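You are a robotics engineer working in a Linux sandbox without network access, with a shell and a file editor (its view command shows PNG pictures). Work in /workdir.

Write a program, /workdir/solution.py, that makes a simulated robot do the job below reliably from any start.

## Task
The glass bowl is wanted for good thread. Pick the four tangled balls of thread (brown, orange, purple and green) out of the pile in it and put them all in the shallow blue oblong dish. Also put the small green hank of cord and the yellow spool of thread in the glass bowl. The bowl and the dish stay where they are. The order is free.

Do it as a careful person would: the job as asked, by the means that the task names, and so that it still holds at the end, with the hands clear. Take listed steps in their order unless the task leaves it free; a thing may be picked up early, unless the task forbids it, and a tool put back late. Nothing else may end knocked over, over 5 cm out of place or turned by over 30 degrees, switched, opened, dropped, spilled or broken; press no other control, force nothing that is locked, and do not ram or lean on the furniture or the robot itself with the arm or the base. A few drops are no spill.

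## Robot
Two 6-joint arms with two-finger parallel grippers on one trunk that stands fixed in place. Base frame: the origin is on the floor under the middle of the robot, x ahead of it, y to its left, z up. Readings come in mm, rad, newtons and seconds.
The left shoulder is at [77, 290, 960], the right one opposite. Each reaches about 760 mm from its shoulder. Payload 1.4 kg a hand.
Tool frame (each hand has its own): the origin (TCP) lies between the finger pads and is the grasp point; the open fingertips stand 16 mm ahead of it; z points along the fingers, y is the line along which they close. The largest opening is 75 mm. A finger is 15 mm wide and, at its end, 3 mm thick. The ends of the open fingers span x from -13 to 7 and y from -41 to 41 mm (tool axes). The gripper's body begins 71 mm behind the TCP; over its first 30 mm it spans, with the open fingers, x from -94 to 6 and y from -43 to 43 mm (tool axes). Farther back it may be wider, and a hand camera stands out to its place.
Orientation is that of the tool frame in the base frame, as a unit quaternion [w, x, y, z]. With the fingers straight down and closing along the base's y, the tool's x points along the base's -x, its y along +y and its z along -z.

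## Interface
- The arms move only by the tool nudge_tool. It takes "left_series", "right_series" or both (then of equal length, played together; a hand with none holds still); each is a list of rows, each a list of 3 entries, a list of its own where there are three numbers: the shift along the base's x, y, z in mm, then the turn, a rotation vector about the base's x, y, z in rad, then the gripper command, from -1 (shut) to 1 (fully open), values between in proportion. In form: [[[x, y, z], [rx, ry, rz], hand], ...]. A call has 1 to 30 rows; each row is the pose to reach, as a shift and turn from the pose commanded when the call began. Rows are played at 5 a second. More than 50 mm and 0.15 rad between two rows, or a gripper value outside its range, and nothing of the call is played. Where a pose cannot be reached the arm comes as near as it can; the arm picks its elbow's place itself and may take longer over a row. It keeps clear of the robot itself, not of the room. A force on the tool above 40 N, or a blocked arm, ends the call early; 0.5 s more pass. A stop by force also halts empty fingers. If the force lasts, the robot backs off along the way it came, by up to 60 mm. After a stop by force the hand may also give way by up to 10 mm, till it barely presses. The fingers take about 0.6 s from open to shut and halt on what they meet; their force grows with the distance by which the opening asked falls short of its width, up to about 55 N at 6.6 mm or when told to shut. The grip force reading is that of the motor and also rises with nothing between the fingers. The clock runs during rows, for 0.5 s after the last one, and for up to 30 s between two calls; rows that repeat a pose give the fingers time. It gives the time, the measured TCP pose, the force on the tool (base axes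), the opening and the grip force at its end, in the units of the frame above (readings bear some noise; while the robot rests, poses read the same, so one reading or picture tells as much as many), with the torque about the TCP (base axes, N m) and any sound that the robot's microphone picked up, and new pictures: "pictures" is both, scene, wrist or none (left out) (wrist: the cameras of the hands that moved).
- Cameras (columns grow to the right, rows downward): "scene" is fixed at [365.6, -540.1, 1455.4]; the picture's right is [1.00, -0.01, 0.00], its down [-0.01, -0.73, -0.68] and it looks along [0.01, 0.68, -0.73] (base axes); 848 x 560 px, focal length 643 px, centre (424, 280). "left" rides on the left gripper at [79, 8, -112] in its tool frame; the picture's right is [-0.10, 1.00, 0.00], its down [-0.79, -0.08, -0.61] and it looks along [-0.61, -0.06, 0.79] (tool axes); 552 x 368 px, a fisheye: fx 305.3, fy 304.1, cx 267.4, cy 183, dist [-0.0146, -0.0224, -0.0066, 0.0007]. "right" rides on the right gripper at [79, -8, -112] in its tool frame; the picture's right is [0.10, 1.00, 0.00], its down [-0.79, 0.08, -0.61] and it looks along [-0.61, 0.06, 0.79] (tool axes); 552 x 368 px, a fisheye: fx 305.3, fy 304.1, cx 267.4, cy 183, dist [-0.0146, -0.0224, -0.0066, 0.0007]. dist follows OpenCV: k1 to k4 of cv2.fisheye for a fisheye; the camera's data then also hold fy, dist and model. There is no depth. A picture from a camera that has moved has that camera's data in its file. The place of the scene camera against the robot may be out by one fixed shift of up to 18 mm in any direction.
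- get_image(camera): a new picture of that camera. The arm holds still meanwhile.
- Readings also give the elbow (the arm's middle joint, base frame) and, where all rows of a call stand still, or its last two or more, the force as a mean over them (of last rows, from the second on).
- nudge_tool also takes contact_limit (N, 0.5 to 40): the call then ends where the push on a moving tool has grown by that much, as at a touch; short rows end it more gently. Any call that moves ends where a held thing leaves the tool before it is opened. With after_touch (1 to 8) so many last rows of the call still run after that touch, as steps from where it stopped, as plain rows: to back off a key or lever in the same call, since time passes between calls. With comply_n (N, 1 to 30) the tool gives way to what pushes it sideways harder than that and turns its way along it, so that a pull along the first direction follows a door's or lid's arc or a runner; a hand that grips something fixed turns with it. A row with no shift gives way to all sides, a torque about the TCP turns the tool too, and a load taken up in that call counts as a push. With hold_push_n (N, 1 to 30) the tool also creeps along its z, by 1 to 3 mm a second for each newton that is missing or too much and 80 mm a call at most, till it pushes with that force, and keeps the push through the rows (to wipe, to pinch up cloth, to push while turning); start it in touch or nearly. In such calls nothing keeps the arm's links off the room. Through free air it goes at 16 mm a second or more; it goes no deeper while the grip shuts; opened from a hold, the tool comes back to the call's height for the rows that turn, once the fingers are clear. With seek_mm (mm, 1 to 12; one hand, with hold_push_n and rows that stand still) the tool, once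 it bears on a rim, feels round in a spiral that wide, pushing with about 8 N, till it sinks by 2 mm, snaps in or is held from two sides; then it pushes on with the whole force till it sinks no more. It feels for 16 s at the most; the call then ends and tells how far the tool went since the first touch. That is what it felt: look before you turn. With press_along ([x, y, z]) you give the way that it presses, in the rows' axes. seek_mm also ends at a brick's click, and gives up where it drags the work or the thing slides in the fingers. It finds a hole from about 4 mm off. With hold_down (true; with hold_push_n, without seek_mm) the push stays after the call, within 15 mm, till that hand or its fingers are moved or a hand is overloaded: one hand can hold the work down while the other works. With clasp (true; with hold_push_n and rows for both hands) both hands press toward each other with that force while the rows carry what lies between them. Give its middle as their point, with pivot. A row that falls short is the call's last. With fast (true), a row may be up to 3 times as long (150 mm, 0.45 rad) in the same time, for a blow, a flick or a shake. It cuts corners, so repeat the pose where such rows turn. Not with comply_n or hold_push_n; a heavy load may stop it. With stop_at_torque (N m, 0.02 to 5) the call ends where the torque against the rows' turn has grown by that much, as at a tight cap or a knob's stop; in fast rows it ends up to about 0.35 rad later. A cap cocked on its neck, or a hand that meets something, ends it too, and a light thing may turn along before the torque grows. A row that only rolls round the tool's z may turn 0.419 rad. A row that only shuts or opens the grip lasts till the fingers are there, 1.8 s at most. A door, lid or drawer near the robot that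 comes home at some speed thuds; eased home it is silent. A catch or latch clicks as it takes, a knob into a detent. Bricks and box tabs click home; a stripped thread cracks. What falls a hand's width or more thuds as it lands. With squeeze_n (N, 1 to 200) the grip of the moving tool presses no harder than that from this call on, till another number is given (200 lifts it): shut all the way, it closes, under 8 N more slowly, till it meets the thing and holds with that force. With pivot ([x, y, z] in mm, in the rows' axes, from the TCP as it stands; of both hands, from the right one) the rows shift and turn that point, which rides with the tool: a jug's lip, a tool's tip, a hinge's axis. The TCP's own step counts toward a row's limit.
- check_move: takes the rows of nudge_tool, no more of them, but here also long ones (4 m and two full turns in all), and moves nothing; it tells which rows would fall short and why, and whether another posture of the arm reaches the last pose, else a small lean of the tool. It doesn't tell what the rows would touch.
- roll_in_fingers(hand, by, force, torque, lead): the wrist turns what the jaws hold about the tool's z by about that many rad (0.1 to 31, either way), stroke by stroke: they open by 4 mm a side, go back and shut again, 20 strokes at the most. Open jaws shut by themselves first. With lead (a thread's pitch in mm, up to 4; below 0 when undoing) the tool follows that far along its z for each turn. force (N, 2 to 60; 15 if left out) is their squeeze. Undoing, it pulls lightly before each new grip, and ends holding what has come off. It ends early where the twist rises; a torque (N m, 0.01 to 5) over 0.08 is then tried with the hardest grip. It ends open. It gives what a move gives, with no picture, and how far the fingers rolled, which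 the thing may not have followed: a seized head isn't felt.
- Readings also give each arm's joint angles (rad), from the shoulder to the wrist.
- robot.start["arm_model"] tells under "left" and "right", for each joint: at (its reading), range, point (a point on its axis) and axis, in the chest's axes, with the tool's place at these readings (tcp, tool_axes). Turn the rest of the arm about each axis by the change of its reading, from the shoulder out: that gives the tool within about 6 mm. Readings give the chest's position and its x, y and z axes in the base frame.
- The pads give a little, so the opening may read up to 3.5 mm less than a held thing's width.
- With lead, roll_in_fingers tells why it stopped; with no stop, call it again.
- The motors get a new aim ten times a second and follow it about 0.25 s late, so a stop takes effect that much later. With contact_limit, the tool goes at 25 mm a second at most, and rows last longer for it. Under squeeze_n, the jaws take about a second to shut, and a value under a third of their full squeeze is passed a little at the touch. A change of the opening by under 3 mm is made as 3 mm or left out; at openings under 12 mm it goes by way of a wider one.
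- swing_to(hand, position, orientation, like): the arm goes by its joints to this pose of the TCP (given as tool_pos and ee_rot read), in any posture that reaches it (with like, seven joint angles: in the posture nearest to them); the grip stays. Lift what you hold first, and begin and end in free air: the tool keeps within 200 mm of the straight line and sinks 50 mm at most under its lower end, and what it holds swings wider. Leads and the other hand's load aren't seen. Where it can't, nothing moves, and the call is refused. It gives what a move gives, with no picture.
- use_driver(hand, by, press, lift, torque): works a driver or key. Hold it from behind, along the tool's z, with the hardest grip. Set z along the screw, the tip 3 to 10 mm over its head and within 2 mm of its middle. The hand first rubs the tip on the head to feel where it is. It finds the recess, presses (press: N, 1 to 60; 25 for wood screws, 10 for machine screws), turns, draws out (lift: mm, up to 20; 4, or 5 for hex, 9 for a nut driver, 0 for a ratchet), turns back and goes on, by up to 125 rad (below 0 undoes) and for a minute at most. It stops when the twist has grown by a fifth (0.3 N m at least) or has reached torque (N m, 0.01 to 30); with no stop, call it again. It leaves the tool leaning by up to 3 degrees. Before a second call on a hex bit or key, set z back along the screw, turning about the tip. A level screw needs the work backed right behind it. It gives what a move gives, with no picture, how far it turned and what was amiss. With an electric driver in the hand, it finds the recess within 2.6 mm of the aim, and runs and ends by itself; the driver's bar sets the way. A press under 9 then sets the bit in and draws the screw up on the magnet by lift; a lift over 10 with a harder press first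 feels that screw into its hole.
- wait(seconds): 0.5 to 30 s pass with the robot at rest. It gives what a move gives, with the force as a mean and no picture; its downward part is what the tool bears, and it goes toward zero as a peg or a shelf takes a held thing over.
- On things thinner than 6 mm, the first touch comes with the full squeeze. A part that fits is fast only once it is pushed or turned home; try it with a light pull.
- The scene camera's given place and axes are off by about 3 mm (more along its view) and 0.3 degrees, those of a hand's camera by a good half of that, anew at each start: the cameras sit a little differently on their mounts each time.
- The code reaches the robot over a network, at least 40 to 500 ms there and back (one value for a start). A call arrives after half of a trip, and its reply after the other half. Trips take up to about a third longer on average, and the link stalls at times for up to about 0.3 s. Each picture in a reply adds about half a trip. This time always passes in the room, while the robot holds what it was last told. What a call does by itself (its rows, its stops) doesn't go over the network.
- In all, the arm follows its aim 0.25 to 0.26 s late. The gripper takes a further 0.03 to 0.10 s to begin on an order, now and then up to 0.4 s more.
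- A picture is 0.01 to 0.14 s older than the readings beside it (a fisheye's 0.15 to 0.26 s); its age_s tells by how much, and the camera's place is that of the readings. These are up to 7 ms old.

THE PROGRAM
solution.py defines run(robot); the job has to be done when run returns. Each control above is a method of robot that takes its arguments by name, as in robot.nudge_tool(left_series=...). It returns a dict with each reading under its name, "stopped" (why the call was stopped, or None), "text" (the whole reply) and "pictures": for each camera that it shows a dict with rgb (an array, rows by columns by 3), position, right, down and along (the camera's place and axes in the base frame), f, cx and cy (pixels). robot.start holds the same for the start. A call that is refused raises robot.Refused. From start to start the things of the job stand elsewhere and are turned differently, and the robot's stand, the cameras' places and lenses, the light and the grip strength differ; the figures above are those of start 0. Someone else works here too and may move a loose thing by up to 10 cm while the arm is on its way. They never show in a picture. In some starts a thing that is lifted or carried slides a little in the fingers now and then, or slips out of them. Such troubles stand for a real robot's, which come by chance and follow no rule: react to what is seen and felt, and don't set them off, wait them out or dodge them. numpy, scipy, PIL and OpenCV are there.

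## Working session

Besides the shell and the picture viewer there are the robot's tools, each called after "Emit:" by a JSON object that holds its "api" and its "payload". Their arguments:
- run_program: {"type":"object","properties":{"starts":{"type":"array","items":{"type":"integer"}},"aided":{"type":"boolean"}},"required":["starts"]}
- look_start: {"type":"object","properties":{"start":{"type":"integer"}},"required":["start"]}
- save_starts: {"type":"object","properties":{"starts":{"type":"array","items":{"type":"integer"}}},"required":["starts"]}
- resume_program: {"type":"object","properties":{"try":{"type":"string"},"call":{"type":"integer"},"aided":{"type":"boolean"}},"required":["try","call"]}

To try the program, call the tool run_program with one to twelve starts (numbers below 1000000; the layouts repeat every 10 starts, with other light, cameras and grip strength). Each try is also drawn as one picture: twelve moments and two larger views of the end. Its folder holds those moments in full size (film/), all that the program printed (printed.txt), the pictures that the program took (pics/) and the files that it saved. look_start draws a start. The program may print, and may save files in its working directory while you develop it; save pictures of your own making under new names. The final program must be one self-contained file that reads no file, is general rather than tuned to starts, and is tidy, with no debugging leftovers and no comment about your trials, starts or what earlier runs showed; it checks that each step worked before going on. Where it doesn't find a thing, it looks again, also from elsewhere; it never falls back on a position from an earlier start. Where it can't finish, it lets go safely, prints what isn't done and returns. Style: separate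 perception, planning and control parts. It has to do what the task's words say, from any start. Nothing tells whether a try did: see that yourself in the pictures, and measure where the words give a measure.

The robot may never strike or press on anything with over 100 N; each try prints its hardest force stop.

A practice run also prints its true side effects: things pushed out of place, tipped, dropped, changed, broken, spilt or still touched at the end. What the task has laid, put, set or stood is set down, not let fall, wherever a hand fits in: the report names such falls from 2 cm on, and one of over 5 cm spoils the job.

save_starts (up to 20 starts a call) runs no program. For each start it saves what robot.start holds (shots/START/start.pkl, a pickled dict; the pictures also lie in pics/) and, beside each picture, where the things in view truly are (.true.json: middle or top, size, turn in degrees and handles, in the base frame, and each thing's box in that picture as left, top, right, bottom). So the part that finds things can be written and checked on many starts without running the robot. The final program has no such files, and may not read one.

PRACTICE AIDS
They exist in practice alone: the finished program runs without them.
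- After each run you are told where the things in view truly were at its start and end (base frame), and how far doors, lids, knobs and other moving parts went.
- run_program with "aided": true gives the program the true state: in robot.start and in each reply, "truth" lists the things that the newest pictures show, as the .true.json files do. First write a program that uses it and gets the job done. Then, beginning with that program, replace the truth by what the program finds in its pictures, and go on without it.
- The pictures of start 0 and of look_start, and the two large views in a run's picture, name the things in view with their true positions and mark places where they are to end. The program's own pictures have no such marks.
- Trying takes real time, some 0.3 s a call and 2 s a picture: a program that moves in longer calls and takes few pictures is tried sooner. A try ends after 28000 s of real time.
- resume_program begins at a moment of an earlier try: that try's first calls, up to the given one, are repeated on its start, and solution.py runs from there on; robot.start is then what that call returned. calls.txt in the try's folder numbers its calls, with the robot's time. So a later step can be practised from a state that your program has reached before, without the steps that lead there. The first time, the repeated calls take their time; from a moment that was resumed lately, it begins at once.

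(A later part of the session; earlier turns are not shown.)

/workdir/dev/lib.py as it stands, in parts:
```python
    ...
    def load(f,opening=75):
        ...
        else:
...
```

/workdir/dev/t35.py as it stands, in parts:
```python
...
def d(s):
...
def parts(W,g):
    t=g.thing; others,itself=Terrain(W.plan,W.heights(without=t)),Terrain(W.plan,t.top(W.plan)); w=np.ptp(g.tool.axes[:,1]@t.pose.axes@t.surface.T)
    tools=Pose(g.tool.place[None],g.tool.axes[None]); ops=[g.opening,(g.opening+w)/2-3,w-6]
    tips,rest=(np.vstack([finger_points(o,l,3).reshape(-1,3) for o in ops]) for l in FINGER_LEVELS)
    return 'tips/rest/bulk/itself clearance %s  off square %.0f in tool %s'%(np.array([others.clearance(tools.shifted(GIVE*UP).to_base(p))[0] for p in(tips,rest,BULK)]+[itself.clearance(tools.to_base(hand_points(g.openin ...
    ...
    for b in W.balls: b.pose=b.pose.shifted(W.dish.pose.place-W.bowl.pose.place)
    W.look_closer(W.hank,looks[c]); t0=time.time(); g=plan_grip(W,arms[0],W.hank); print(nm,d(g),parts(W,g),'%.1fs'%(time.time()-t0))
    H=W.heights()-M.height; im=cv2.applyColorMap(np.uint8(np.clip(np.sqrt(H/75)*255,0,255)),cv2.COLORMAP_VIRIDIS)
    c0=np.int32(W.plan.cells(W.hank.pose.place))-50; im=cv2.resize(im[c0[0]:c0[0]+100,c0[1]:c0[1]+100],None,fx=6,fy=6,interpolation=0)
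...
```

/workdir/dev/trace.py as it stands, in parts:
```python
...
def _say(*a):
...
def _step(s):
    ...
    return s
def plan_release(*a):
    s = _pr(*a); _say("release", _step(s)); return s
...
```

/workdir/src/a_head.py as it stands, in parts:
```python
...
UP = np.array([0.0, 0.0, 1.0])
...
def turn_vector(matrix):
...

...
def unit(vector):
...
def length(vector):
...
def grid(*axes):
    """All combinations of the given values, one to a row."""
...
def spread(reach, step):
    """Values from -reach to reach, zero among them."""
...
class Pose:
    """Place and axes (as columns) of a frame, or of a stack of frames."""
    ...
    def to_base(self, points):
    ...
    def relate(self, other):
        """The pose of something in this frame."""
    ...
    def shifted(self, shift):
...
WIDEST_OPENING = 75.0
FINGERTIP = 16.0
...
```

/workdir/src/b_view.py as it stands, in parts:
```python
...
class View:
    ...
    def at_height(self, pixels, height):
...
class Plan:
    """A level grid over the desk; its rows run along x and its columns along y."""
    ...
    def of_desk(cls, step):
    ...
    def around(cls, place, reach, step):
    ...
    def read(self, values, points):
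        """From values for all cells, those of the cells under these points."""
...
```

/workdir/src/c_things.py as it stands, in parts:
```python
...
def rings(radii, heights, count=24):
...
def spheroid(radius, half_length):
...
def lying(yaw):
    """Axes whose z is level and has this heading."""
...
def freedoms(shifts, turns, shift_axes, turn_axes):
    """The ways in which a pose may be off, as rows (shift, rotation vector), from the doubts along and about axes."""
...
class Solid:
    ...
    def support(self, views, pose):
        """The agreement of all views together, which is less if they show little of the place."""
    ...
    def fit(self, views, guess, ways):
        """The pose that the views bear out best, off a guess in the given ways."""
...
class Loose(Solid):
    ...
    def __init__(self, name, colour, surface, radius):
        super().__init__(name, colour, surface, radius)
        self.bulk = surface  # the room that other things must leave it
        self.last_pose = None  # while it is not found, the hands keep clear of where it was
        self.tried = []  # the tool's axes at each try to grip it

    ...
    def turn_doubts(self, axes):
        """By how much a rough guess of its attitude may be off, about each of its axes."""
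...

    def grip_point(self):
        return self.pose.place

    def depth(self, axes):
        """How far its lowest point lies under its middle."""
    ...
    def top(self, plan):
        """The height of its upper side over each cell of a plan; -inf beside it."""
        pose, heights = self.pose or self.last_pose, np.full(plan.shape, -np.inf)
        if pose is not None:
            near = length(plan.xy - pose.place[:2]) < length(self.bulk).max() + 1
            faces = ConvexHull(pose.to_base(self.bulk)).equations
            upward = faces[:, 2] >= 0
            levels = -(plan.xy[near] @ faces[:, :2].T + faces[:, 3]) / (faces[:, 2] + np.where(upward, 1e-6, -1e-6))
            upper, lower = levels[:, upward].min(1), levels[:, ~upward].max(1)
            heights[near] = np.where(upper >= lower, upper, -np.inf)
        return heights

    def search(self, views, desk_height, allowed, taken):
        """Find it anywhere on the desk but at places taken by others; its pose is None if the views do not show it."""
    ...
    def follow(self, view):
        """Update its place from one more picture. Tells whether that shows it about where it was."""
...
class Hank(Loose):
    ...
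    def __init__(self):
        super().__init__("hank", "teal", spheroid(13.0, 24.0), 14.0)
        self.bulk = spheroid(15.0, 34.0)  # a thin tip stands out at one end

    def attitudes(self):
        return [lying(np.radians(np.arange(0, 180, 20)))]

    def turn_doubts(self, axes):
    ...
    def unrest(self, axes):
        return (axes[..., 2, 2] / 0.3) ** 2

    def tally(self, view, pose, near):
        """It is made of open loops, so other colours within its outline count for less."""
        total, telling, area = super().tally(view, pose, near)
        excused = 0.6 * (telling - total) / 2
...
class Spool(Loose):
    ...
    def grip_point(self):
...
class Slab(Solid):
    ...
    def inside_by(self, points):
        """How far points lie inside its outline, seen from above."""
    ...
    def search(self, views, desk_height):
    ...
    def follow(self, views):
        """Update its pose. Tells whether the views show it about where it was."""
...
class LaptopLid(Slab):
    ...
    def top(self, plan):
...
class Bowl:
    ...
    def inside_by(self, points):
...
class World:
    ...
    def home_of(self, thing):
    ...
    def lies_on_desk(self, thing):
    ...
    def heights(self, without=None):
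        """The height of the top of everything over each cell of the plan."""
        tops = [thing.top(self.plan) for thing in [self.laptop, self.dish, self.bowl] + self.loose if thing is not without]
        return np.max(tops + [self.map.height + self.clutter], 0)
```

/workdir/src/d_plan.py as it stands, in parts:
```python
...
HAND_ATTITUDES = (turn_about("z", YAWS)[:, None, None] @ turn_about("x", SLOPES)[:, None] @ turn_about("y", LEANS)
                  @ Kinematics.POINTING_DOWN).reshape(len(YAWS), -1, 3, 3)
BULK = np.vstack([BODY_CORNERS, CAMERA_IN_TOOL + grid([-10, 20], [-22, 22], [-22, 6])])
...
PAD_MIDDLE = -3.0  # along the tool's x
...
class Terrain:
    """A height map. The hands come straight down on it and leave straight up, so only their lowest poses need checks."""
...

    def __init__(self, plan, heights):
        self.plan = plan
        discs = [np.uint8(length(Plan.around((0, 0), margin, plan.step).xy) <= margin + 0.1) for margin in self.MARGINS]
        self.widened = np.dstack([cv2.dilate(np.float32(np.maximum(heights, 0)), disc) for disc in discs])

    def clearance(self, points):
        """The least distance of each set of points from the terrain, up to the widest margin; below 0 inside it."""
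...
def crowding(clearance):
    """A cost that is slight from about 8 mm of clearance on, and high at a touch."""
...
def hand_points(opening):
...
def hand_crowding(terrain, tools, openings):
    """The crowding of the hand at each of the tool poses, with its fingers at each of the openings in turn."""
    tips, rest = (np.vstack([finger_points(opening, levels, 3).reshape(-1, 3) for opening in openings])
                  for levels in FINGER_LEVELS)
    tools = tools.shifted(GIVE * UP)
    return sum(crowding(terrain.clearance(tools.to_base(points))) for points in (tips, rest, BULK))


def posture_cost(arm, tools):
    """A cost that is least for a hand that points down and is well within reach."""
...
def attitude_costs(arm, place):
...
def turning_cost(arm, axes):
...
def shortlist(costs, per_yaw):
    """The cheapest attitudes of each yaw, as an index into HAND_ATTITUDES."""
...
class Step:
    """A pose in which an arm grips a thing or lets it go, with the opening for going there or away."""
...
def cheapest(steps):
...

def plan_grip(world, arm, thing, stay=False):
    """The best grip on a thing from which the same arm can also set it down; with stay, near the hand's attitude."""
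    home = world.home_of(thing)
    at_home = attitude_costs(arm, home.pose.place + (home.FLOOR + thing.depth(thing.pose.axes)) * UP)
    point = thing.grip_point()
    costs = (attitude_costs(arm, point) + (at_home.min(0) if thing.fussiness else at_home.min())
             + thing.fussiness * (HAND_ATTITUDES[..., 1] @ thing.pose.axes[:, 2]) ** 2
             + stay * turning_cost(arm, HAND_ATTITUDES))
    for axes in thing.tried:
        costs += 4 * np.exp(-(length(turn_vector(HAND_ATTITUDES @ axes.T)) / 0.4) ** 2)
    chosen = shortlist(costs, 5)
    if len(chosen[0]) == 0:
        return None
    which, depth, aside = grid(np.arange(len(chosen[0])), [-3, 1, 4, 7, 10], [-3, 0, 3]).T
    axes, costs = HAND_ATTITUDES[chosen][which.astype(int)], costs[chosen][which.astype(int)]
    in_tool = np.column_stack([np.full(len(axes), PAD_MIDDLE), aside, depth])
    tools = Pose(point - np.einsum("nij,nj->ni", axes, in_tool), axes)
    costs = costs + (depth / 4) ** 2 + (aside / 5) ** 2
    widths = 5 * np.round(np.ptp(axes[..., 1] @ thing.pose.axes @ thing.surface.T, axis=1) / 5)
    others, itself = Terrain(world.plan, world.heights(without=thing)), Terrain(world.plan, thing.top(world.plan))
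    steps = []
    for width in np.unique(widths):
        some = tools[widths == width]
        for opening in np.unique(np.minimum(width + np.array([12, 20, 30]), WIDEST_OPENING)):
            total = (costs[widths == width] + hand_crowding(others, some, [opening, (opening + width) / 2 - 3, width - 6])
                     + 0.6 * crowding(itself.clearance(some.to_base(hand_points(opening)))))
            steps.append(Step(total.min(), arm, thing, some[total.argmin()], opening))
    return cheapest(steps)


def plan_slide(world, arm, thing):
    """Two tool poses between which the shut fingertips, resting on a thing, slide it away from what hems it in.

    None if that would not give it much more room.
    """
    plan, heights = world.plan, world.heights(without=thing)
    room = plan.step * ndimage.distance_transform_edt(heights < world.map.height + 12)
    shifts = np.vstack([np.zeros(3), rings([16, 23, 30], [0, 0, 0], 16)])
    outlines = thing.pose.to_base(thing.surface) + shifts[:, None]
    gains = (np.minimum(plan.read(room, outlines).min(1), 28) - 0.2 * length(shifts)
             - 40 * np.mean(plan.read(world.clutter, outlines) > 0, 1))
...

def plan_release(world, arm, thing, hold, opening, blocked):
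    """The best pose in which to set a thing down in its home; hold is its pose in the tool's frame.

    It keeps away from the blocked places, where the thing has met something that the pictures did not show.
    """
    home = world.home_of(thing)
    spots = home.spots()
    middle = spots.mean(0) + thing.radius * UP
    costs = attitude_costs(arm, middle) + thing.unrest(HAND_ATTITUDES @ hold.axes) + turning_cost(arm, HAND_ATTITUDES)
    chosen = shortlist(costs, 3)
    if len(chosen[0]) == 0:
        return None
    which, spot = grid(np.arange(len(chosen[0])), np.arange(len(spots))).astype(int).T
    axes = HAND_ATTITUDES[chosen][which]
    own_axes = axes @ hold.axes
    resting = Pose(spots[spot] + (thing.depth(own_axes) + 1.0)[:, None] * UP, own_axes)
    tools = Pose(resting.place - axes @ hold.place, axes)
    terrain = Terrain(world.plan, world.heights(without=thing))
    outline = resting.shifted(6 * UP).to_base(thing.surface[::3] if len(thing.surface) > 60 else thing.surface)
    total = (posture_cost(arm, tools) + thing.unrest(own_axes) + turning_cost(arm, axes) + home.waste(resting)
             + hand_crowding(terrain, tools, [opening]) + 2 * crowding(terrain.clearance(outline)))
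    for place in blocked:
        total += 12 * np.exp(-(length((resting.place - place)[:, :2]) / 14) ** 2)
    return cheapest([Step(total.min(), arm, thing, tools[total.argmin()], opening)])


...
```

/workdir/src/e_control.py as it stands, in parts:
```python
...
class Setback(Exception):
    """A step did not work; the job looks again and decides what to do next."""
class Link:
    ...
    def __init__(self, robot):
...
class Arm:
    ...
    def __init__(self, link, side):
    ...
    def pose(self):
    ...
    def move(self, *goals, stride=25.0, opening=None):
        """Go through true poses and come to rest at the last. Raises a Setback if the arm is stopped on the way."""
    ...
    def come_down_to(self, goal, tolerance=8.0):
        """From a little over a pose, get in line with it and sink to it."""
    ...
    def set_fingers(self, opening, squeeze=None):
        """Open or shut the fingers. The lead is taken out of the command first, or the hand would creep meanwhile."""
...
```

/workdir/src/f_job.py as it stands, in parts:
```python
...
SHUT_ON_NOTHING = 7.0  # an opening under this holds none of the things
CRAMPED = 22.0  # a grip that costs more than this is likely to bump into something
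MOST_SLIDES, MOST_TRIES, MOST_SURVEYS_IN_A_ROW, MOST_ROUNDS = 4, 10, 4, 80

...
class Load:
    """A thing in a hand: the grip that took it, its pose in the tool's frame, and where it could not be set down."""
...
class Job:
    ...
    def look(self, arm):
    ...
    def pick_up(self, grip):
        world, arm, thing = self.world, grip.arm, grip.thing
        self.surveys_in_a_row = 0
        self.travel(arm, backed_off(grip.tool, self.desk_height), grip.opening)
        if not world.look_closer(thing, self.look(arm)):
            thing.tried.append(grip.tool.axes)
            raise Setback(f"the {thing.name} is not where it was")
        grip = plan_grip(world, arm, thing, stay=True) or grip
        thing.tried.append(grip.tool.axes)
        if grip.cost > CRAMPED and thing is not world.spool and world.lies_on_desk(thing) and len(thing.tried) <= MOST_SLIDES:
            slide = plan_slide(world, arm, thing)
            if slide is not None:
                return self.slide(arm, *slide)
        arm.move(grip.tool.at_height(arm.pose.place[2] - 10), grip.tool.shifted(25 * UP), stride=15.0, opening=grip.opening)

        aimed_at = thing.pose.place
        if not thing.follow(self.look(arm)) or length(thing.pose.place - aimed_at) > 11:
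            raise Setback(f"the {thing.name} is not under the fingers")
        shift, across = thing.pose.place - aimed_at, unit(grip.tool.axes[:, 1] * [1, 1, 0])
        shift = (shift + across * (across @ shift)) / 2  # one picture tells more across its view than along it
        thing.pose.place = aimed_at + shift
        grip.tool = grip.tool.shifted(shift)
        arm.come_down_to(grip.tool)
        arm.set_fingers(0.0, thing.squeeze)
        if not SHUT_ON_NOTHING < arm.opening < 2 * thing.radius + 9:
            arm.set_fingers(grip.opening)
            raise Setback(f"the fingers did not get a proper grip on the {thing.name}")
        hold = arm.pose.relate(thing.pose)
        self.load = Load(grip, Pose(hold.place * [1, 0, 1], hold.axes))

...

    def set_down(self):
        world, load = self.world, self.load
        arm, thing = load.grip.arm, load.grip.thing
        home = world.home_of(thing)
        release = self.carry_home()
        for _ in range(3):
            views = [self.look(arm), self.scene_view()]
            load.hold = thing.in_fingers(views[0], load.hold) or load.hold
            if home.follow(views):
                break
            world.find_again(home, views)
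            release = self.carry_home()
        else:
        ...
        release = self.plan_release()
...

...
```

```bash
cd /workdir; grep -v "register\|ball\|dish\|laptop (\|bowl (\|spool (" runs/010_start37/trace.txt | cut -c1-170 | head -70
```

```text
 291.7 #1   move left z260 miss [ 0.9 -4.1 10.8] turn 1.5 F [ 0.3 -1.4 -2.3] op 74.9
 326.4 #16 survey: desk 739.8 marks 267 views 7 cpu 5.5 off [ 1.5 -5.7 -2.2]
 326.4 #16     hank (array([669.3, 165.2, 751.5]), array([1. , 0.1, 0. ]), '0.57', 'err[6.8 1.9 0.7]')
 342.8 #19   follow hank True [0.  0.4 0. ] 0.84/0.77 err[6.8 2.3 0.7]
 342.8 #19   follow laptop True [-1.6  0.4  0. ] err[ 4.   0.2 -8. ]
 342.8 #19 GRIP hank left cost 58.5 op 45 at [660.2 168.3 756.8] tilt 39 slope -12 roll 24 lee 47 in tool [-3. -3. 10.]
 348.6 #20   move left z53 miss [-0.3 -1.7  0.2] turn 0.5 F [-8.8  1.8  1.3] op 0.0
 354.0 #21   move left z53 miss [ 0.  -2.7 -4.7] turn 1.0 F [ 4.9 -0.1 -2.1] op 0.0
 356.5 #22   move left z120 miss [-1.6  1.8 -1.2] turn 0.4 F [-1.2 -0.2 -2.3] op 0.0
 360.8 #23   move left z260 miss [3.7 1.4 8.2] turn 1.1 F [ 3.  -2.   1.3] op 74.5
 393.7 #37   follow laptop True [ 1.1 -0.4  0. ] err[ 5.1 -0.2 -8. ]
 393.7 #37 survey: desk 739.8 marks 267 views 7 cpu 4.5 off [ 1.5 -5.7 -2.2]
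 393.7 #37     hank (array([673.4, 170. , 750.9]), array([1. , 0.2, 0. ]), '0.61', 'err[6.9 2.7 0.1]')
 403.2 #38   move right z260 miss [-4.  -1.7 -9. ] turn 1.4 F [-1.   0.8 -2.4] op 75.1
 407.9 #40   follow hank True [0.9 0.1 0. ] 0.85/0.78 err[7.8 2.8 0.1]
 407.9 #40   follow laptop True [-1.   0.7  0. ] err[ 4.2  0.5 -8. ]
 407.9 #40 GRIP hank left cost 45.6 op 37 at [665.8 173.8 756.6] tilt 38 slope -6 roll 13 lee 36 in tool [-3. -3. 10.]
 412.6 #41   move left z53 miss [ 0.9  0.1 -0.1] turn 0.8 F [ 0.1 -0.5  2. ] op 0.0
 417.8 #42   move left z53 miss [ 0.3  0.4 -7.5] turn 0.4 F [ 4.4 -0.6 -2.3] op 0.0
 420.3 #43   move left z120 miss [-4.   0.3 -3.1] turn 0.6 F [ 0.2 -0.2 -2.5] op 0.0
 424.6 #44   move left z260 miss [ 5.2  2.9 15.7] turn 1.8 F [ 2.6 -0.8  1.9] op 75.1
 438.9 #50   move left z131 miss [-1.6  0.4 -8.3] turn 1.0 F [-4.2  2.4 -1.1] op 75.1
 457.5 #58   follow laptop True [ 1.1 -0.9  0. ] err[ 5.3 -0.4 -8. ]
 457.5 #58 survey: desk 739.8 marks 267 views 7 cpu 4.7 off [ 1.5 -5.7 -2.2]
 457.5 #58     hank (array([680.8, 173.2, 752.6]), array([1. , 0.1, 0. ]), '0.69', 'err[5.4 1.9 1.8]')
 471.6 #61   follow hank True [-0.4  0.2  0. ] 0.93/0.84 err[5.  2.1 1.8]
 471.6 #61   follow laptop True [-1.3  0.7  0. ] err[ 4.   0.3 -8. ]
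 471.6 #61 GRIP hank left cost 36.6 op 37 at [673.4 175.6 756. ] tilt 38 slope -6 roll 21 lee 28 in tool [-3. -3.  7.]
 476.8 #62   move left z53 miss [ 5.9 -0.6  3.5] turn 1.0 F [ 1.4 -0.6  2. ] op 0.0
 481.9 #63   move left z53 miss [ -0.8   0.8 -12.1] turn 0.6 F [ 2.9 -0.2 -2.7] op 0.0
 484.6 #64   move left z120 miss [-4.   0.5 -3.5] turn 0.8 F [-0.1  0.8 -2.2] op 0.0
 489.0 #65   move left z260 miss [1.8 0.7 8.3] turn 1.3 F [1.7 0.  0.6] op 75.1
 522.0 #79   follow laptop True [ 2.1 -0.2  0. ] err[ 6.1  0.1 -8. ]
 522.0 #79 survey: desk 739.8 marks 267 views 7 cpu 5.0 off [ 1.5 -5.7 -2.2]
 522.0 #79     hank (array([681.1, 172.8, 752.4]), array([1. , 0.1, 0. ]), '0.69', 'err[5.6 2.5 1.6]')
 537.4 #82   follow hank True [-1.9 -1.5  0. ] 0.78/0.71 err[3.7 1.  1.6]
 537.4 #82   follow laptop True [-2.   1.4  0. ] 
 537.4 #82 GRIP hank left cost 54.9 op 75 at [673.8 178.  758.4] tilt 39 slope 12 roll -49 lee 23 in tool [-3.  0. 10.]
 542.3 #83   move left z53 miss [5.3 0.3 3.6] turn 1.2 F [-9.8  0.7  1.6] op 27.2
 547.6 #84   move left z53 miss [-1.9  0.1 -8.8] turn 0.5 F [ 0.1 -0.8 -2.6] op 0.5
 550.4 #85   move left z120 miss [1.6 0.4 1.1] turn 0.0 F [-0.4 -0.3 -2. ] op 0.5
 554.6 #86   move left z260 miss [4.3 3.3 9. ] turn 1.4 F [2.3 0.1 2.3] op 74.5
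 581.7 #97   move right z136 miss [-3.3 -2.3 -9.4] turn 1.4 F [-5.8 -4.1  0.2] op 75.1
 588.0 #100   follow laptop True [ 0.7 -1.3  0. ] err[ 4.7  0.2 -8. ]
 588.0 #100 survey: desk 739.8 marks 267 views 7 cpu 4.6 off [ 1.5 -5.7 -2.2]
 588.0 #100     hank (array([682.7, 172.5, 752.8]), array([1. , 0.1, 0. ]), '0.67', 'err[5.2 2.2 2. ]')
 602.5 #103   follow hank True [ 0.1 -0.9  0. ] 0.80/0.74 err[5.3 1.2 2. ]
 602.5 #103   follow laptop True [-0.6  1.1  0. ] 
 602.5 #103 GRIP hank left cost 47.9 op 42 at [676.7 175.2 756.8] tilt 38 slope 6 roll -1 lee 22 in tool [-3. -3.  7.]
 608.5 #104   move left z42 miss [3.1 0.2 5. ] turn 1.1 F [0.8 0.1 2.5] op 42.7
 608.5 #105   follow hank True [-2.1  1.8  0. ] 0.85/0.80 err[3.2 3.  2. ]
 610.9 #106   move left z42 miss [ 3.2 -0.   0.9] turn 0.8 F [ 3.9 -1.  -0.4] op 42.7
 612.6 #107   move left z38 miss [ 2.3 -0.7  2.5] turn 0.5 F [-6.3  1.4  1.7] op 42.7
 615.5 #108   move left z17 miss [ 3.3 -0.   3.3] turn 1.0 F [-8.   3.3  2.4] op 42.7
 617.3 #109   move left z17 miss [3.5 1.3 2.9] turn 0.9 F [-2.  -0.6  3. ] op 42.7
 619.6 #110   fingers 0.0 -> 28.6 force 11.5 shift [-0.5 -1.7 -0.2]
 619.6 #110 release hank left cost 7.0 op 42 at [577.  112.7 768.7] tilt 23 slope 6 roll -20 lee 45
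 622.3 #111   move left z90 miss [-11.6   3.3 -20.7] turn 2.6 F [-0.1  0.4 -3. ] op 27.5
 624.3 #112   move left z90 miss [ 1.1 -1.   2.2] turn 0.3 F [ 0.8 -0.5 -2.2] op 27.5
 627.2 #115   hold hank [ 1.1 -0.   7.3] -> (array([3.1, 0. , 8.5]), 'turn', array([-0. ,  2.9, -0. ]), '0.79/0.68')
 627.2 #115   follow bowl True [ 1.5 -1.9  0. ] err[  1.6  -1.6 -26. ]
 627.2 #115 release hank left cost 6.2 op 40 at [578.5 110.5 770.1] tilt 31 slope 6 roll -20 lee 72
 632.0 #116   move left z46 miss [-1.4 -0.2  5. ] turn 0.3 F [-2.7 -0.2  1.5] op 27.4
 634.3 #117   move left z30 miss [-3.2 -0.6 -0.5] turn 0.7 F [-0.6 -0.1  2.8] op 27.4
 636.2 #118   fingers 40.5 -> 40.3 force 0.0 shift [ 0.6 -0.8  0.1]
 638.7 #119   move left z90 miss [-1.   1.5 -7.2] turn 0.3 F [ 0.3 -0.2 -2.4] op 40.3
 640.9 #121   follow hank True [-0.3 -0.2  0. ] 0.86/0.88 err[4.3 0.1 3. ]
 644.8 #123   follow spool True [-0.2  0.7  0. ] 0.82/0.78 err[ 2.4  2.4 -2.3]
 644.8 #123 GRIP spool left cost 2.0 op 55 at [486.1 228.3 775.3] tilt 23 slope 0 roll -20 lee 152 in tool [ 0.8 -0.  10.2]
 649.2 #124   move left z61 miss [-0.5 -0.6  3.9] turn 0.4 F [0.3 0.8 2.4] op 55.3
```

```bash
cd /workdir; cp -r src dev/src_slide; python - <<'EOF'
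def sub(f,a,b,n=1):
    s=open(f).read(); assert s.count(a)==n,(f,a,s.count(a)); open(f,'w').write(s.replace(a,b))
T,P,C,J='src/c_things.py','src/d_plan.py','src/e_control.py','src/f_job.py'
sub(T,'''        super().__init__("hank", "teal", spheroid(13.0, 24.0), 14.0)
        self.bulk = spheroid(15.0, 34.0)  # a thin tip stands out at one end
''','''        super().__init__("hank", "teal", rings([3, 8, 11.5, 13, 12, 8, 2], [-25, -22, -16, -7, 2, 12, 26], 16), 14.0)
''')
sub(T,'''        return [lying(np.radians(np.arange(0, 180, 20)))]''','''        return [lying(np.radians(np.arange(0, 180, 20) + ahead)) for ahead in (0, 180)]''')
EOF
cat > dev/t36.py <<'EOF'
exec(open('/workdir/dev/lib.py').read())
C=pickle.load(open('dev/cache.pkl','rb')); Ws=pickle.load(open('dev/worlds.pkl','rb'))
for (M,V,T),w in zip(C,Ws):
    things={b.colour:b for b in w['balls']}; things.update({'thread spool':w['spool'],'washing tablet dish':w['dish'],'glass bowl':w['bowl']})
    off=np.median([t.pose.place-T[k]['centre'] for k,t in things.items() if t.pose is not None],0); off[2]=M.height-742
    h=Hank(); V=V[:7]; h.search(V,M.height,w['laptop'].inside_by(Plan.of_desk(3.0).xy)<0,[]); a=h.pose.axes[:,2]; yaw=np.degrees(np.arctan2(a[1],a[0]))
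    f=Pose(h.pose.place-6*a,lying(np.radians(yaw+180))); f=h.fit(V,f,freedoms([20,20,20],h.turn_doubts(f.axes),np.eye(3),f.axes))
    t=T['cord hank']; print('err',h.pose.place-off-t['centre'],'yaw err %.0f'%((yaw-t['yaw']+180)%360-180),'tilt',t.get('tilt'),t['foot_top_z'],'support %.2f flipped %.2f'%(h.support(V,h.pose),h.support(V,f)))
EOF
python dev/t36.py
```

```text
err [2.6 0.1 1.6] yaw err -6 tilt 81 [742.0, 780.0] support 0.80 flipped 0.79
err [ 1.3 -2.  -4.2] yaw err 27 tilt 10 [740.0, 768.0] support 0.79 flipped 0.78
err [-2.5 -1.7 -0.9] yaw err 17 tilt 5 [742.0, 767.0] support 0.74 flipped 0.69
err [-2.4 -0.7 -0.9] yaw err 16 tilt 0 [742.0, 764.0] support 0.80 flipped 0.75
err [ 3.4 -3.1 -3.3] yaw err 26 tilt 0 [742.0, 764.0] support 0.75 flipped 0.70
err [0.1 1.5 4.6] yaw err -7 tilt 81 [742.0, 780.0] support 0.75 flipped 0.75
err [ 1.6  0.1 -1.9] yaw err 167 tilt 90 [742.0, 770.0] support 0.60 flipped 0.58
err [ 1.1 -1.5 -2.6] yaw err -12 tilt 95 [740.0, 771.0] support 0.74 flipped 0.71
err [-0.5  2.5  4. ] yaw err -22 tilt 180 [742.0, 764.0] support 0.59 flipped 0.58
err [1.3 0.3 0.9] yaw err -20 tilt 176 [742.0, 768.0] support 0.82 flipped 0.77
err [-2.2 -0.6 -1. ] yaw err 21 tilt 8 [742.0, 772.0] support 0.80 flipped 0.75
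```

```bash
cd /workdir; python - <<'EOF'
def sub(f,a,b,n=1):
    s=open(f).read(); assert s.count(a)==n,(f,a,s.count(a)); open(f,'w').write(s.replace(a,b))
T,P,C,J='src/c_things.py','src/d_plan.py','src/e_control.py','src/f_job.py'
sub(T,'''        self.bulk = surface  # the room that other things must leave it
''','')
sub(T,'''length(self.bulk).max() + 1
            faces = ConvexHull(pose.to_base(self.bulk)).equations''','''length(self.surface).max() + 1
            faces = ConvexHull(pose.to_base(self.surface)).equations''')
sub(T,'''    def grip_point(self):
        return self.pose.place

''','''    def grip_levels(self):
        """The places along its own z at which it may be gripped, the best first."""
        return np.zeros(1)

''')
sub(T,'''    def grip_point(self):
        return self.pose.place + 10 * self.pose.axes[2, 2] * self.pose.axes[:, 2]
''','''    def grip_levels(self):
        return 10 * self.pose.axes[2, 2:]
''')
sub(T,'''        return (axes[..., 2, 2] / 0.3) ** 2
''','''        return (axes[..., 2, 2] / 0.3) ** 2

    def grip_levels(self):
        return np.array([-3.0, -10.0, 4.0, 10.0, 15.0])
''')
s=open(P).read(); a=s.index('    point = thing.grip_point()'); b=s.index('    widths = 5 *')
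s=s[:a]+'''    dislike = ((at_home.min(0) if thing.fussiness else at_home.min()) + stay * turning_cost(arm, HAND_ATTITUDES)
               + thing.fussiness * (HAND_ATTITUDES[..., 1] @ thing.pose.axes[:, 2]) ** 2)
    for axes in thing.tried:
        dislike += 4 * np.exp(-(length(turn_vector(HAND_ATTITUDES @ axes.T)) / 0.4) ** 2)
    levels = thing.grip_levels()
    chosen = shortlist(dislike + attitude_costs(arm, thing.pose.place + levels[0] * thing.pose.axes[:, 2]), NPER)
    if len(chosen[0]) == 0:
        return None
    which, level, depth, aside = grid(np.arange(len(chosen[0])), levels, [-3, 1, 4, 7, 10], [-3, 0, 3]).T
    axes = HAND_ATTITUDES[chosen][which.astype(int)]
    in_tool = np.column_stack([np.full(len(axes), PAD_MIDDLE), aside, depth])
    tools = Pose(thing.pose.place + level[:, None] * thing.pose.axes[:, 2] - np.einsum("nij,nj->ni", axes, in_tool), axes)
    costs = (dislike[chosen][which.astype(int)] + posture_cost(arm, tools)
             + ((level - levels[0]) / 7) ** 2 + (depth / 4) ** 2 + (aside / 5) ** 2)
'''+s[b:]
s=s.replace('def plan_grip(','NPER=5\ndef plan_grip(')
open(P,'w').write(s)
EOF
python - <<'EOF'
s=open('/workdir/dev/t35.py').read(); s=s[:s.rindex('ims=[]')]
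s=s.replace("t0=time.time(); g=plan_grip(W,arms[0],W.hank); print(nm,d(g),parts(W,g),'%.1fs'%(time.time()-t0))","print(W.hank.pose.place,W.hank.pose.axes[:,2])\n    for NPER in(5,25):\n        t0=time.time(); g=plan_grip(W,arms[0],W.hank); print(nm,d(g),parts(W,g),'%.1fs'%(time.time()-t0))")
open('/workdir/dev/t35.py','w').write(s)
EOF
python dev/t35.py
```

```text
[666.7 165.7 751.9] [-1. -0.  0.]
37 l  38.0 op52 tilt45 slope -6 roll -22 lee 37 tips/rest/bulk/itself clearance [ 0.8  0.8 13.5  8.2]  off square 41 in tool [-5.3 -0.4 11.9] 1.2s
37 l  38.0 op52 tilt45 slope -6 roll -22 lee 37 tips/rest/bulk/itself clearance [ 0.8  0.8 13.5  8.2]  off square 41 in tool [-5.3 -0.4 11.9] 2.2s
[662.3 167.  751.9] [-1.  0.  0.]
37 l  41.9 op52 tilt38 slope  0 roll -26 lee 20 tips/rest/bulk/itself clearance [ 0.8 -3.6 13.5  5.2]  off square 39 in tool [-1.2 -4.9  8.6] 1.1s
37 l  31.9 op37 tilt39 slope-12 roll   6 lee 30 tips/rest/bulk/itself clearance [-0.4  2.2 13.5  2.2]  off square 9 in tool [ 5.  -4.6  4.3] 2.4s
[644.3 126.2 761.4] [-1.  -0.1  0. ]
34 l  21.5 op37 tilt38 slope  0 roll  15 lee 37 tips/rest/bulk/itself clearance [ 2.2  0.8 12.8  3.8]  off square 3 in tool [-0.6 -3.2  5.2] 1.1s
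34 l  21.5 op37 tilt38 slope  0 roll  15 lee 37 tips/rest/bulk/itself clearance [ 2.2  0.8 12.8  3.8]  off square 3 in tool [-0.6 -3.2  5.2] 2.8s
```

View /workdir/dev/w.png

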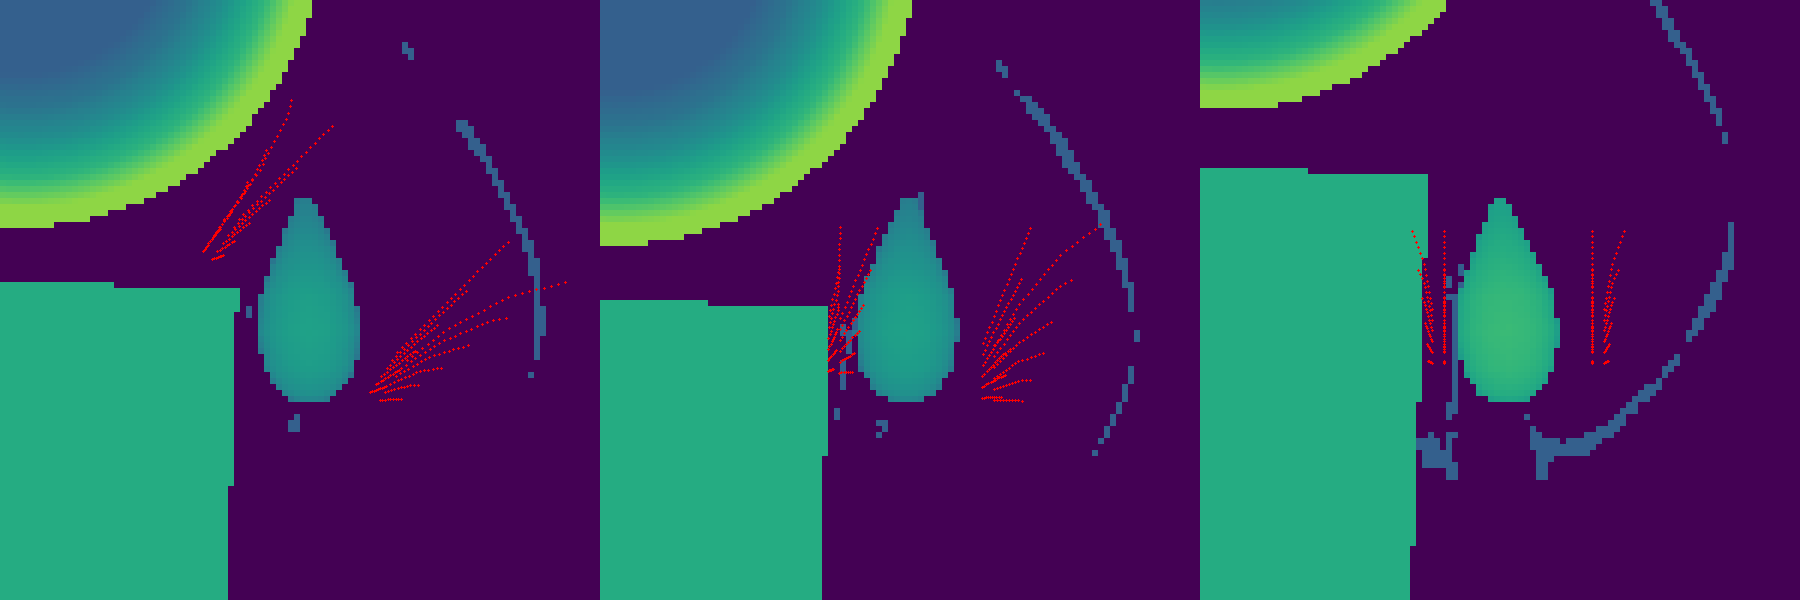

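```bash
cd /workdir; cp dev/src_slide/*.py src/; python - <<'EOF'
def sub(f,a,b,n=1):
    s=open(f).read(); assert s.count(a)==n,(f,a,s.count(a)); open(f,'w').write(s.replace(a,b))
T,P,C,J='src/c_things.py','src/d_plan.py','src/e_control.py','src/f_job.py'
sub(T,'spheroid(15.0, 34.0)','spheroid(13.5, 32.0)')
sub(T,'''    def grip_point(self):
        return self.pose.place

''','''    def grip_levels(self):
        """The places along its own z at which it may be gripped, the best first."""
        return np.zeros(1)

''')
sub(T,'''    def grip_point(self):
        return self.pose.place + 10 * self.pose.axes[2, 2] * self.pose.axes[:, 2]
''','''    def grip_levels(self):
        return 10 * self.pose.axes[2, 2:]
''')
sub(T,'''        return (axes[..., 2, 2] / 0.3) ** 2
''','''        return (axes[..., 2, 2] / 0.3) ** 2

    def grip_levels(self):
        return np.array([0.0, -7.0, 7.0])
''')
sub(T,'''        """The height of the top of everything over each cell of the plan."""''','''        """The height of the top of everything over each cell of the plan; -inf over the bare desk."""''')
sub(T,'''tops + [self.map.height + self.clutter], 0)''','''tops + [np.where(self.clutter > 0, self.map.height + self.clutter, -np.inf)], 0)''')
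s=open(P).read(); a=s.index('def plan_grip('); b=s.index('def plan_release(')
s=s[:a]+'''def plan_grip(world, arm, thing, stay=False):
    """The best grip on a thing from which the same arm can also set it down; with stay, near the hand's attitude."""
    home = world.home_of(thing)
    at_home = attitude_costs(arm, home.pose.place + (home.FLOOR + thing.depth(thing.pose.axes)) * UP)
    dislike = ((at_home.min(0) if thing.fussiness else at_home.min()) + stay * turning_cost(arm, HAND_ATTITUDES)
               + thing.fussiness * (HAND_ATTITUDES[..., 1] @ thing.pose.axes[:, 2]) ** 2)
    return plan_pinch(world, arm, thing, dislike, 1.0)


def plan_pinch(world, arm, thing, dislike, care):
    """The best pose with the fingers about a thing, given a cost of each attitude and a weight on centring them."""
    for axes in thing.tried:
        dislike = dislike + 4 * np.exp(-(length(turn_vector(HAND_ATTITUDES @ axes.T)) / 0.4) ** 2)
    levels = thing.grip_levels()
    chosen = shortlist(dislike + attitude_costs(arm, thing.pose.place + levels[0] * thing.pose.axes[:, 2]), round(5 / care))
    if len(chosen[0]) == 0:
        return None
    which, level, depth, aside = grid(np.arange(len(chosen[0])), levels, [-3, 1, 4, 7, 10], spread(3 / care, 3 / care)).T
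    axes = HAND_ATTITUDES[chosen][which.astype(int)]
    in_tool = np.column_stack([np.full(len(axes), PAD_MIDDLE), aside, depth])
    tools = Pose(thing.pose.place + level[:, None] * thing.pose.axes[:, 2] - np.einsum("nij,nj->ni", axes, in_tool), axes)
    costs = (dislike[chosen][which.astype(int)] + posture_cost(arm, tools)
             + care * (((level - levels[0]) / 4) ** 2 + (depth / 4) ** 2 + (care * aside / 5) ** 2))
    widths = 5 * np.round(np.ptp(axes[..., 1] @ thing.pose.axes @ thing.surface.T, axis=1) / 5)
    others, itself = Terrain(world, world.heights(without=thing)), Terrain(world, thing.top(world.plan))
    steps = []
    for width in np.unique(widths):
        some = tools[widths == width]
        for opening in np.unique(np.minimum(width + np.array([12, 20, 30]), WIDEST_OPENING)):
            total = (costs[widths == width] + hand_crowding(others, some, [opening, (opening + width) / 2 - 3, width - 6])
                     + 0.6 * crowding(itself.clearance(some.to_base(hand_points(opening)))))
            steps.append(Step(total.min(), arm, thing, some[total.argmin()], opening))
    return cheapest(steps)


def plan_way_out(world, thing):
    """The shift along the desk that takes a thing away from what hems it in; None if none gives it much more room."""
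    plan = world.plan
    room = plan.step * ndimage.distance_transform_edt(world.heights(without=thing) < world.map.height + 12)
    shifts = np.vstack([np.zeros(3), rings([16, 23, 30], [0, 0, 0], 16)])
    outlines = thing.pose.to_base(thing.surface) + shifts[:, None]
    gains = (np.minimum(plan.read(room, outlines).min(1), 28) - 0.2 * length(shifts) - 0.2 * shifts[:, 0]
             - 40 * np.mean(plan.read(world.clutter, outlines) > 0, 1))
    return shifts[gains.argmax()] if gains.max() > gains[0] + 7 else None


'''+s[b:]
open(P,'w').write(s)
sub(P,'''    def __init__(self, plan, heights):
        self.plan = plan
        discs = [np.uint8(length(Plan.around((0, 0), margin, plan.step).xy)''','''    def __init__(self, world, heights):
        self.plan, self.desk_height = world.plan, world.map.height
        discs = [np.uint8(length(Plan.around((0, 0), margin, self.plan.step).xy)''')
sub(P,'Terrain(world.plan, ','Terrain(world, ',2)
sub(P,'''    return sum(crowding(terrain.clearance(tools.to_base(points))) for points in (tips, rest, BULK))''','''    return (sum(crowding(terrain.clearance(tools.to_base(points))) for points in (tips, rest, BULK))
            + crowding(tools.to_base(tips)[..., 2].min(-1) - terrain.desk_height))''')
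s=open('/workdir/dev/t35.py').read()
s=s.replace('Terrain(W.plan','Terrain(W').replace("for NPER in(5,25):\n        t0=time.time(); g=plan_grip(W,arms[0],W.hank);","for rough in(0,1):\n        t0=time.time(); g=plan_pinch(W,arms[0],W.hank,np.zeros(HAND_ATTITUDES.shape[:2]),.4) if rough else plan_grip(W,arms[0],W.hank);").replace("print(W.hank.pose.place,W.hank.pose.axes[:,2])","print(W.hank.pose.place,W.hank.pose.axes[:,2],plan_way_out(W,W.hank))").replace("H=W.heights()-M.height;","H=np.maximum(W.heights()-M.height,0);")
open('/workdir/dev/t35.py','w').write(s)
EOF
python dev/t35.py
```

```text
[670.2 165.5 751.6] [1.  0.1 0. ] [-11.5  27.7   0. ]
37 l  60.4 op52 tilt45 slope -6 roll -22 lee 36 tips/rest/bulk/itself clearance [ 0.8 -5.5 13.5  2.2]  off square 46 in tool [-6.8  2.  13. ] 0.8s
37 l  20.2 op60 tilt45 slope  0 roll -34 lee 29 tips/rest/bulk/itself clearance [ 2.2  3.8 13.5  0.8]  off square 56 in tool [-5.7 -1.7 12.7] 2.0s
[667.1 166.6 751.6] [1.  0.1 0. ] [-8.8 21.2  0. ]
37 l  45.1 op52 tilt45 slope -6 roll -22 lee 39 tips/rest/bulk/itself clearance [ 4.   0.8 13.5  3.8]  off square 45 in tool [-6.9  1.9 13.1] 0.7s
37 l  21.8 op65 tilt45 slope  0 roll -45 lee 11 tips/rest/bulk/itself clearance [ 2.2  3.6 13.5  2.2]  off square 65 in tool [-3. -0. 10.] 2.2s
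[649.5 126.3 760.9] [-1. -0.  0.] [-21.2  21.2   0. ]
34 l  23.4 op37 tilt38 slope  0 roll  15 lee 35 tips/rest/bulk/itself clearance [ 2.2  0.6 12.8  2.2]  off square 1 in tool [-3. -3.  7.] 0.7s
34 l  13.3 op75 tilt23 slope-18 roll  99 lee 21 tips/rest/bulk/itself clearance [12.8 12.8 13.5  1.8]  off square 72 in tool [-3.6 -6.7 12.1] 2.4s
```

View /workdir/dev/w.png

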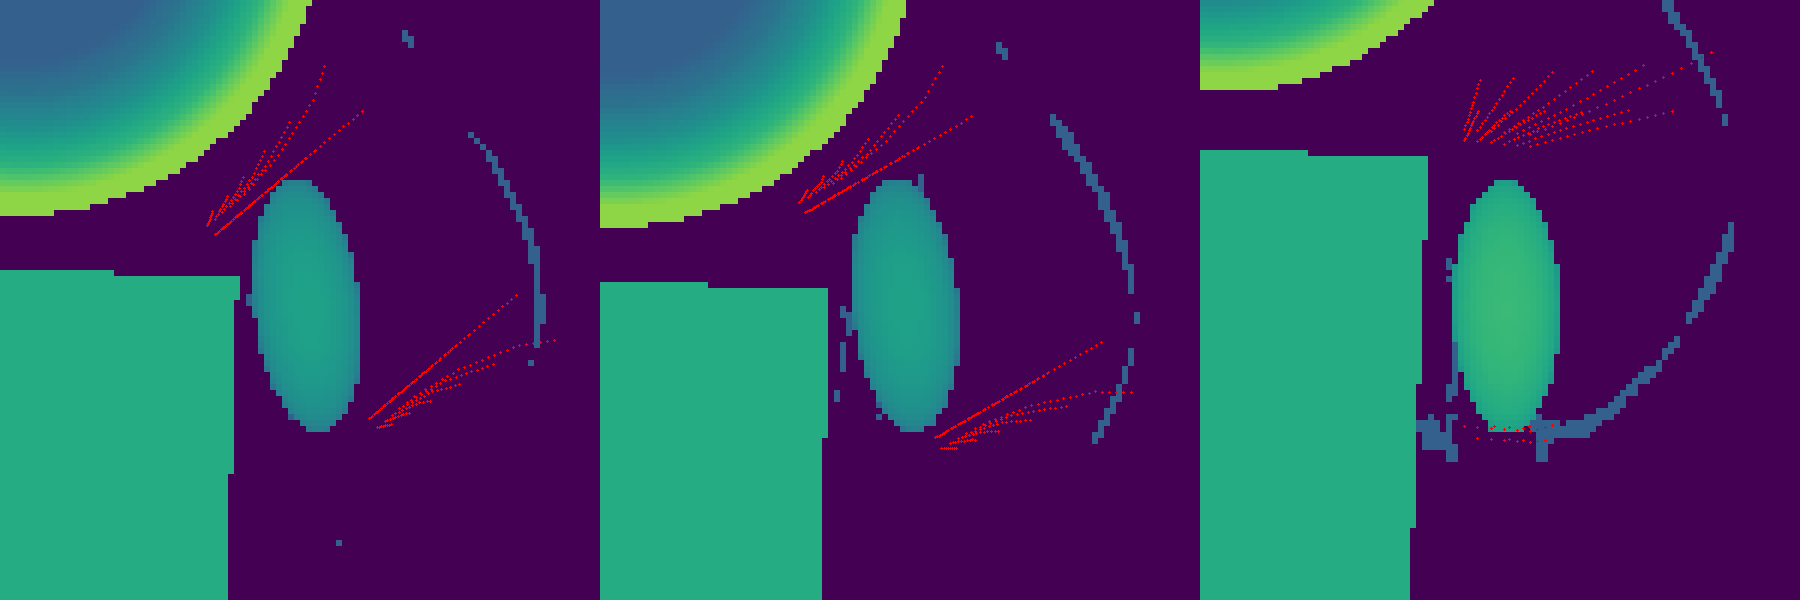

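```bash
cd /workdir; python - <<'EOF'
def sub(f,a,b,n=1):
    s=open(f).read(); assert s.count(a)==n,(f,a,s.count(a)); open(f,'w').write(s.replace(a,b))
T,P,C,J='src/c_things.py','src/d_plan.py','src/e_control.py','src/f_job.py'
sub(P,'''    return plan_pinch(world, arm, thing, dislike, 1.0)


def plan_pinch(world, arm, thing, dislike, care):
    """The best pose with the fingers about a thing, given a cost of each attitude and a weight on centring them."""''','''    return plan_pinch(world, arm, thing, world.heights(without=thing), dislike, 1.0)


def plan_drag(world, arm, thing):
    """A rough pinch on a thing and a shift along the desk that take it away from what hems it in.

    None if no shift gives it much more room.
    """
    plan, heights = world.plan, world.heights(without=thing)
    room = plan.step * ndimage.distance_transform_edt(heights < world.map.height + 12)
    shifts = np.vstack([np.zeros(3), rings([16, 23, 30], [0, 0, 0], 16)])
    outlines = thing.pose.to_base(thing.surface) + shifts[:, None]
    gains = (np.minimum(plan.read(room, outlines).min(1), 28) - 0.2 * length(shifts) - 0.1 * shifts[:, 0]
             - 40 * np.mean(plan.read(world.clutter, outlines) > 0, 1))
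    if gains.max() < gains[0] + 7:
        return None
    shift = shifts[gains.argmax()]
    swept = np.max([plan.read(heights, plan.xy + share * shift[:2]) for share in np.linspace(0, 1, 6)], 0)
    pinch = plan_pinch(world, arm, thing, swept, turning_cost(arm, HAND_ATTITUDES), 0.4)
    return pinch and (pinch, shift)


def plan_pinch(world, arm, thing, heights, dislike, care):
    """The best pose with the fingers about a thing, given a cost of each attitude and a weight on centring them."""''')
s=open(P).read(); a=s.index('def plan_way_out('); b=s.index('def plan_release('); open(P,'w').write(s[:a]+s[b:])
sub(P,'''    costs = (dislike[chosen][which.astype(int)] + posture_cost(arm, tools)
             + care * (((level - levels[0]) / 4) ** 2 + (depth / 4) ** 2 + (care * aside / 5) ** 2))
    widths = 5 * np.round(np.ptp(axes[..., 1] @ thing.pose.axes @ thing.surface.T, axis=1) / 5)
    others, itself = Terrain(world, world.heights(without=thing)),''','''    widths = 5 * np.round(np.ptp(axes[..., 1] @ thing.pose.axes @ thing.surface.T, axis=1) / 5)
    higher_tip = (FINGERTIP - depth) * axes[:, 2, 2] + widths / 2 * np.abs(axes[:, 2, 1])  # over the place of the grip
    costs = (dislike[chosen][which.astype(int)] + posture_cost(arm, tools) + (np.maximum(higher_tip + 3, 0) / 2) ** 2
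             + care * (((level - levels[0]) / 4) ** 2 + (depth / 4) ** 2 + (care * aside / 5) ** 2))
    others, itself = Terrain(world, heights),''')
s=open(J).read(); a=s.index('        thing.tried.append(grip.tool.axes)\n        if grip.cost > CRAMPED'); b=s.index('    def set_down(self):')
s=s[:a]+'''        cramped = grip.cost > CRAMPED and world.lies_on_desk(thing) and len(thing.tried) % 3 < 2
        drag = plan_drag(world, arm, thing) if cramped else None
        if drag is not None:
            self.drag(*drag)
            return
        self.close_on(grip)
        if not SHUT_ON_NOTHING < arm.opening < 2 * thing.radius + 9:
            arm.set_fingers(grip.opening)
            raise Setback(f"the fingers did not get a proper grip on the {thing.name}")
        hold = arm.pose.relate(thing.pose)
        self.load = Load(grip, Pose(hold.place * [1, 0, 1], hold.axes))

    def close_on(self, grip):
        """From free air, come down over a thing, aim again from a close picture, and shut the fingers on it."""
        arm, thing = grip.arm, grip.thing
        thing.tried.append(grip.tool.axes)
        arm.move(grip.tool.at_height(arm.pose.place[2] - 10), grip.tool.shifted(25 * UP), stride=15.0, opening=grip.opening)
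        aimed_at = thing.pose.place
        if not thing.follow(self.look(arm)) or length(thing.pose.place - aimed_at) > 11:
            raise Setback(f"the {thing.name} is not under the fingers")
        shift, across = thing.pose.place - aimed_at, unit(grip.tool.axes[:, 1] * [1, 1, 0])
        shift = (shift + across * (across @ shift)) / 2  # one picture tells more across its view than along it
        thing.pose.place = aimed_at + shift
        grip.tool = grip.tool.shifted(shift)
        arm.come_down_to(grip.tool)
        arm.set_fingers(0.0, thing.squeeze)

    def drag(self, pinch, shift):
        """Drag a thing along the desk; the next survey shows where it has got to."""
        self.close_on(pinch)
        pinch.arm.move(pinch.arm.pose.shifted(shift + 3 * UP), stride=6.0)
        pinch.arm.set_fingers(pinch.opening)
        self.unsure = True

'''+s[b:]
open(J,'w').write(s)
sub(J,'MOST_SLIDES, MOST_TRIES, MOST_SURVEYS_IN_A_ROW, MOST_ROUNDS = 4, 10, 4, 80','MOST_TRIES, MOST_SURVEYS_IN_A_ROW, MOST_ROUNDS = 12, 4, 80')
s=open('/workdir/dev/t35.py').read()
s=s.replace("plan_pinch(W,arms[0],W.hank,np.zeros(HAND_ATTITUDES.shape[:2]),.4)","plan_drag(W,arms[0],W.hank)[0]").replace("plan_way_out(W,W.hank)","plan_drag(W,arms[0],W.hank)[1]")
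open('/workdir/dev/t35.py','w').write(s)
s=open('/workdir/dev/trace.py').read()
s=s.replace("def plan_release(*a):","""_pd = plan_drag
def plan_drag(w, arm, thing):
    s = _pd(w, arm, thing); _say("DRAG", s and (_step(s[0]), s[1])); return s
def plan_release(*a):""")
open('/workdir/dev/trace.py','w').write(s)
EOF
python dev/t35.py; dev/build.sh trace
```

```text
[670.2 165.5 751.6] [1.  0.1 0. ] [-11.5  27.7   0. ]
37 l  60.6 op52 tilt45 slope -6 roll -22 lee 36 tips/rest/bulk/itself clearance [ 0.8 -5.5 13.5  2.2]  off square 46 in tool [-6.8  2.  13. ] 0.8s
37 l  26.6 op65 tilt45 slope  6 roll -47 lee 26 tips/rest/bulk/itself clearance [ 8.2  2.2 13.5  0.8]  off square 66 in tool [-4.5 -1.1 12.5] 2.1s
[667.1 166.6 751.6] [1.  0.1 0. ] [-8.8 21.2  0. ]
37 l  45.3 op52 tilt45 slope -6 roll -22 lee 39 tips/rest/bulk/itself clearance [ 4.   0.8 13.5  3.8]  off square 45 in tool [-6.9  1.9 13.1] 0.8s
37 l  28.5 op75 tilt45 slope  0 roll -45 lee 12 tips/rest/bulk/itself clearance [ 0.8  2.1 13.5  8.2]  off square 65 in tool [-5.1 -1.1 12.1] 2.2s
[649.5 126.3 760.9] [-1. -0.  0.] [-8.8 21.2  0. ]
34 l  23.4 op37 tilt38 slope  0 roll  15 lee 35 tips/rest/bulk/itself clearance [ 2.2  0.6 12.8  2.2]  off square 1 in tool [-3. -3.  7.] 0.7s
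34 l  16.1 op75 tilt25 slope-12 roll 108 lee 13 tips/rest/bulk/itself clearance [ 3.8  8.2 13.5  3.8]  off square 75 in tool [-2.5  0.7 11.8] 2.5s
built trace
```

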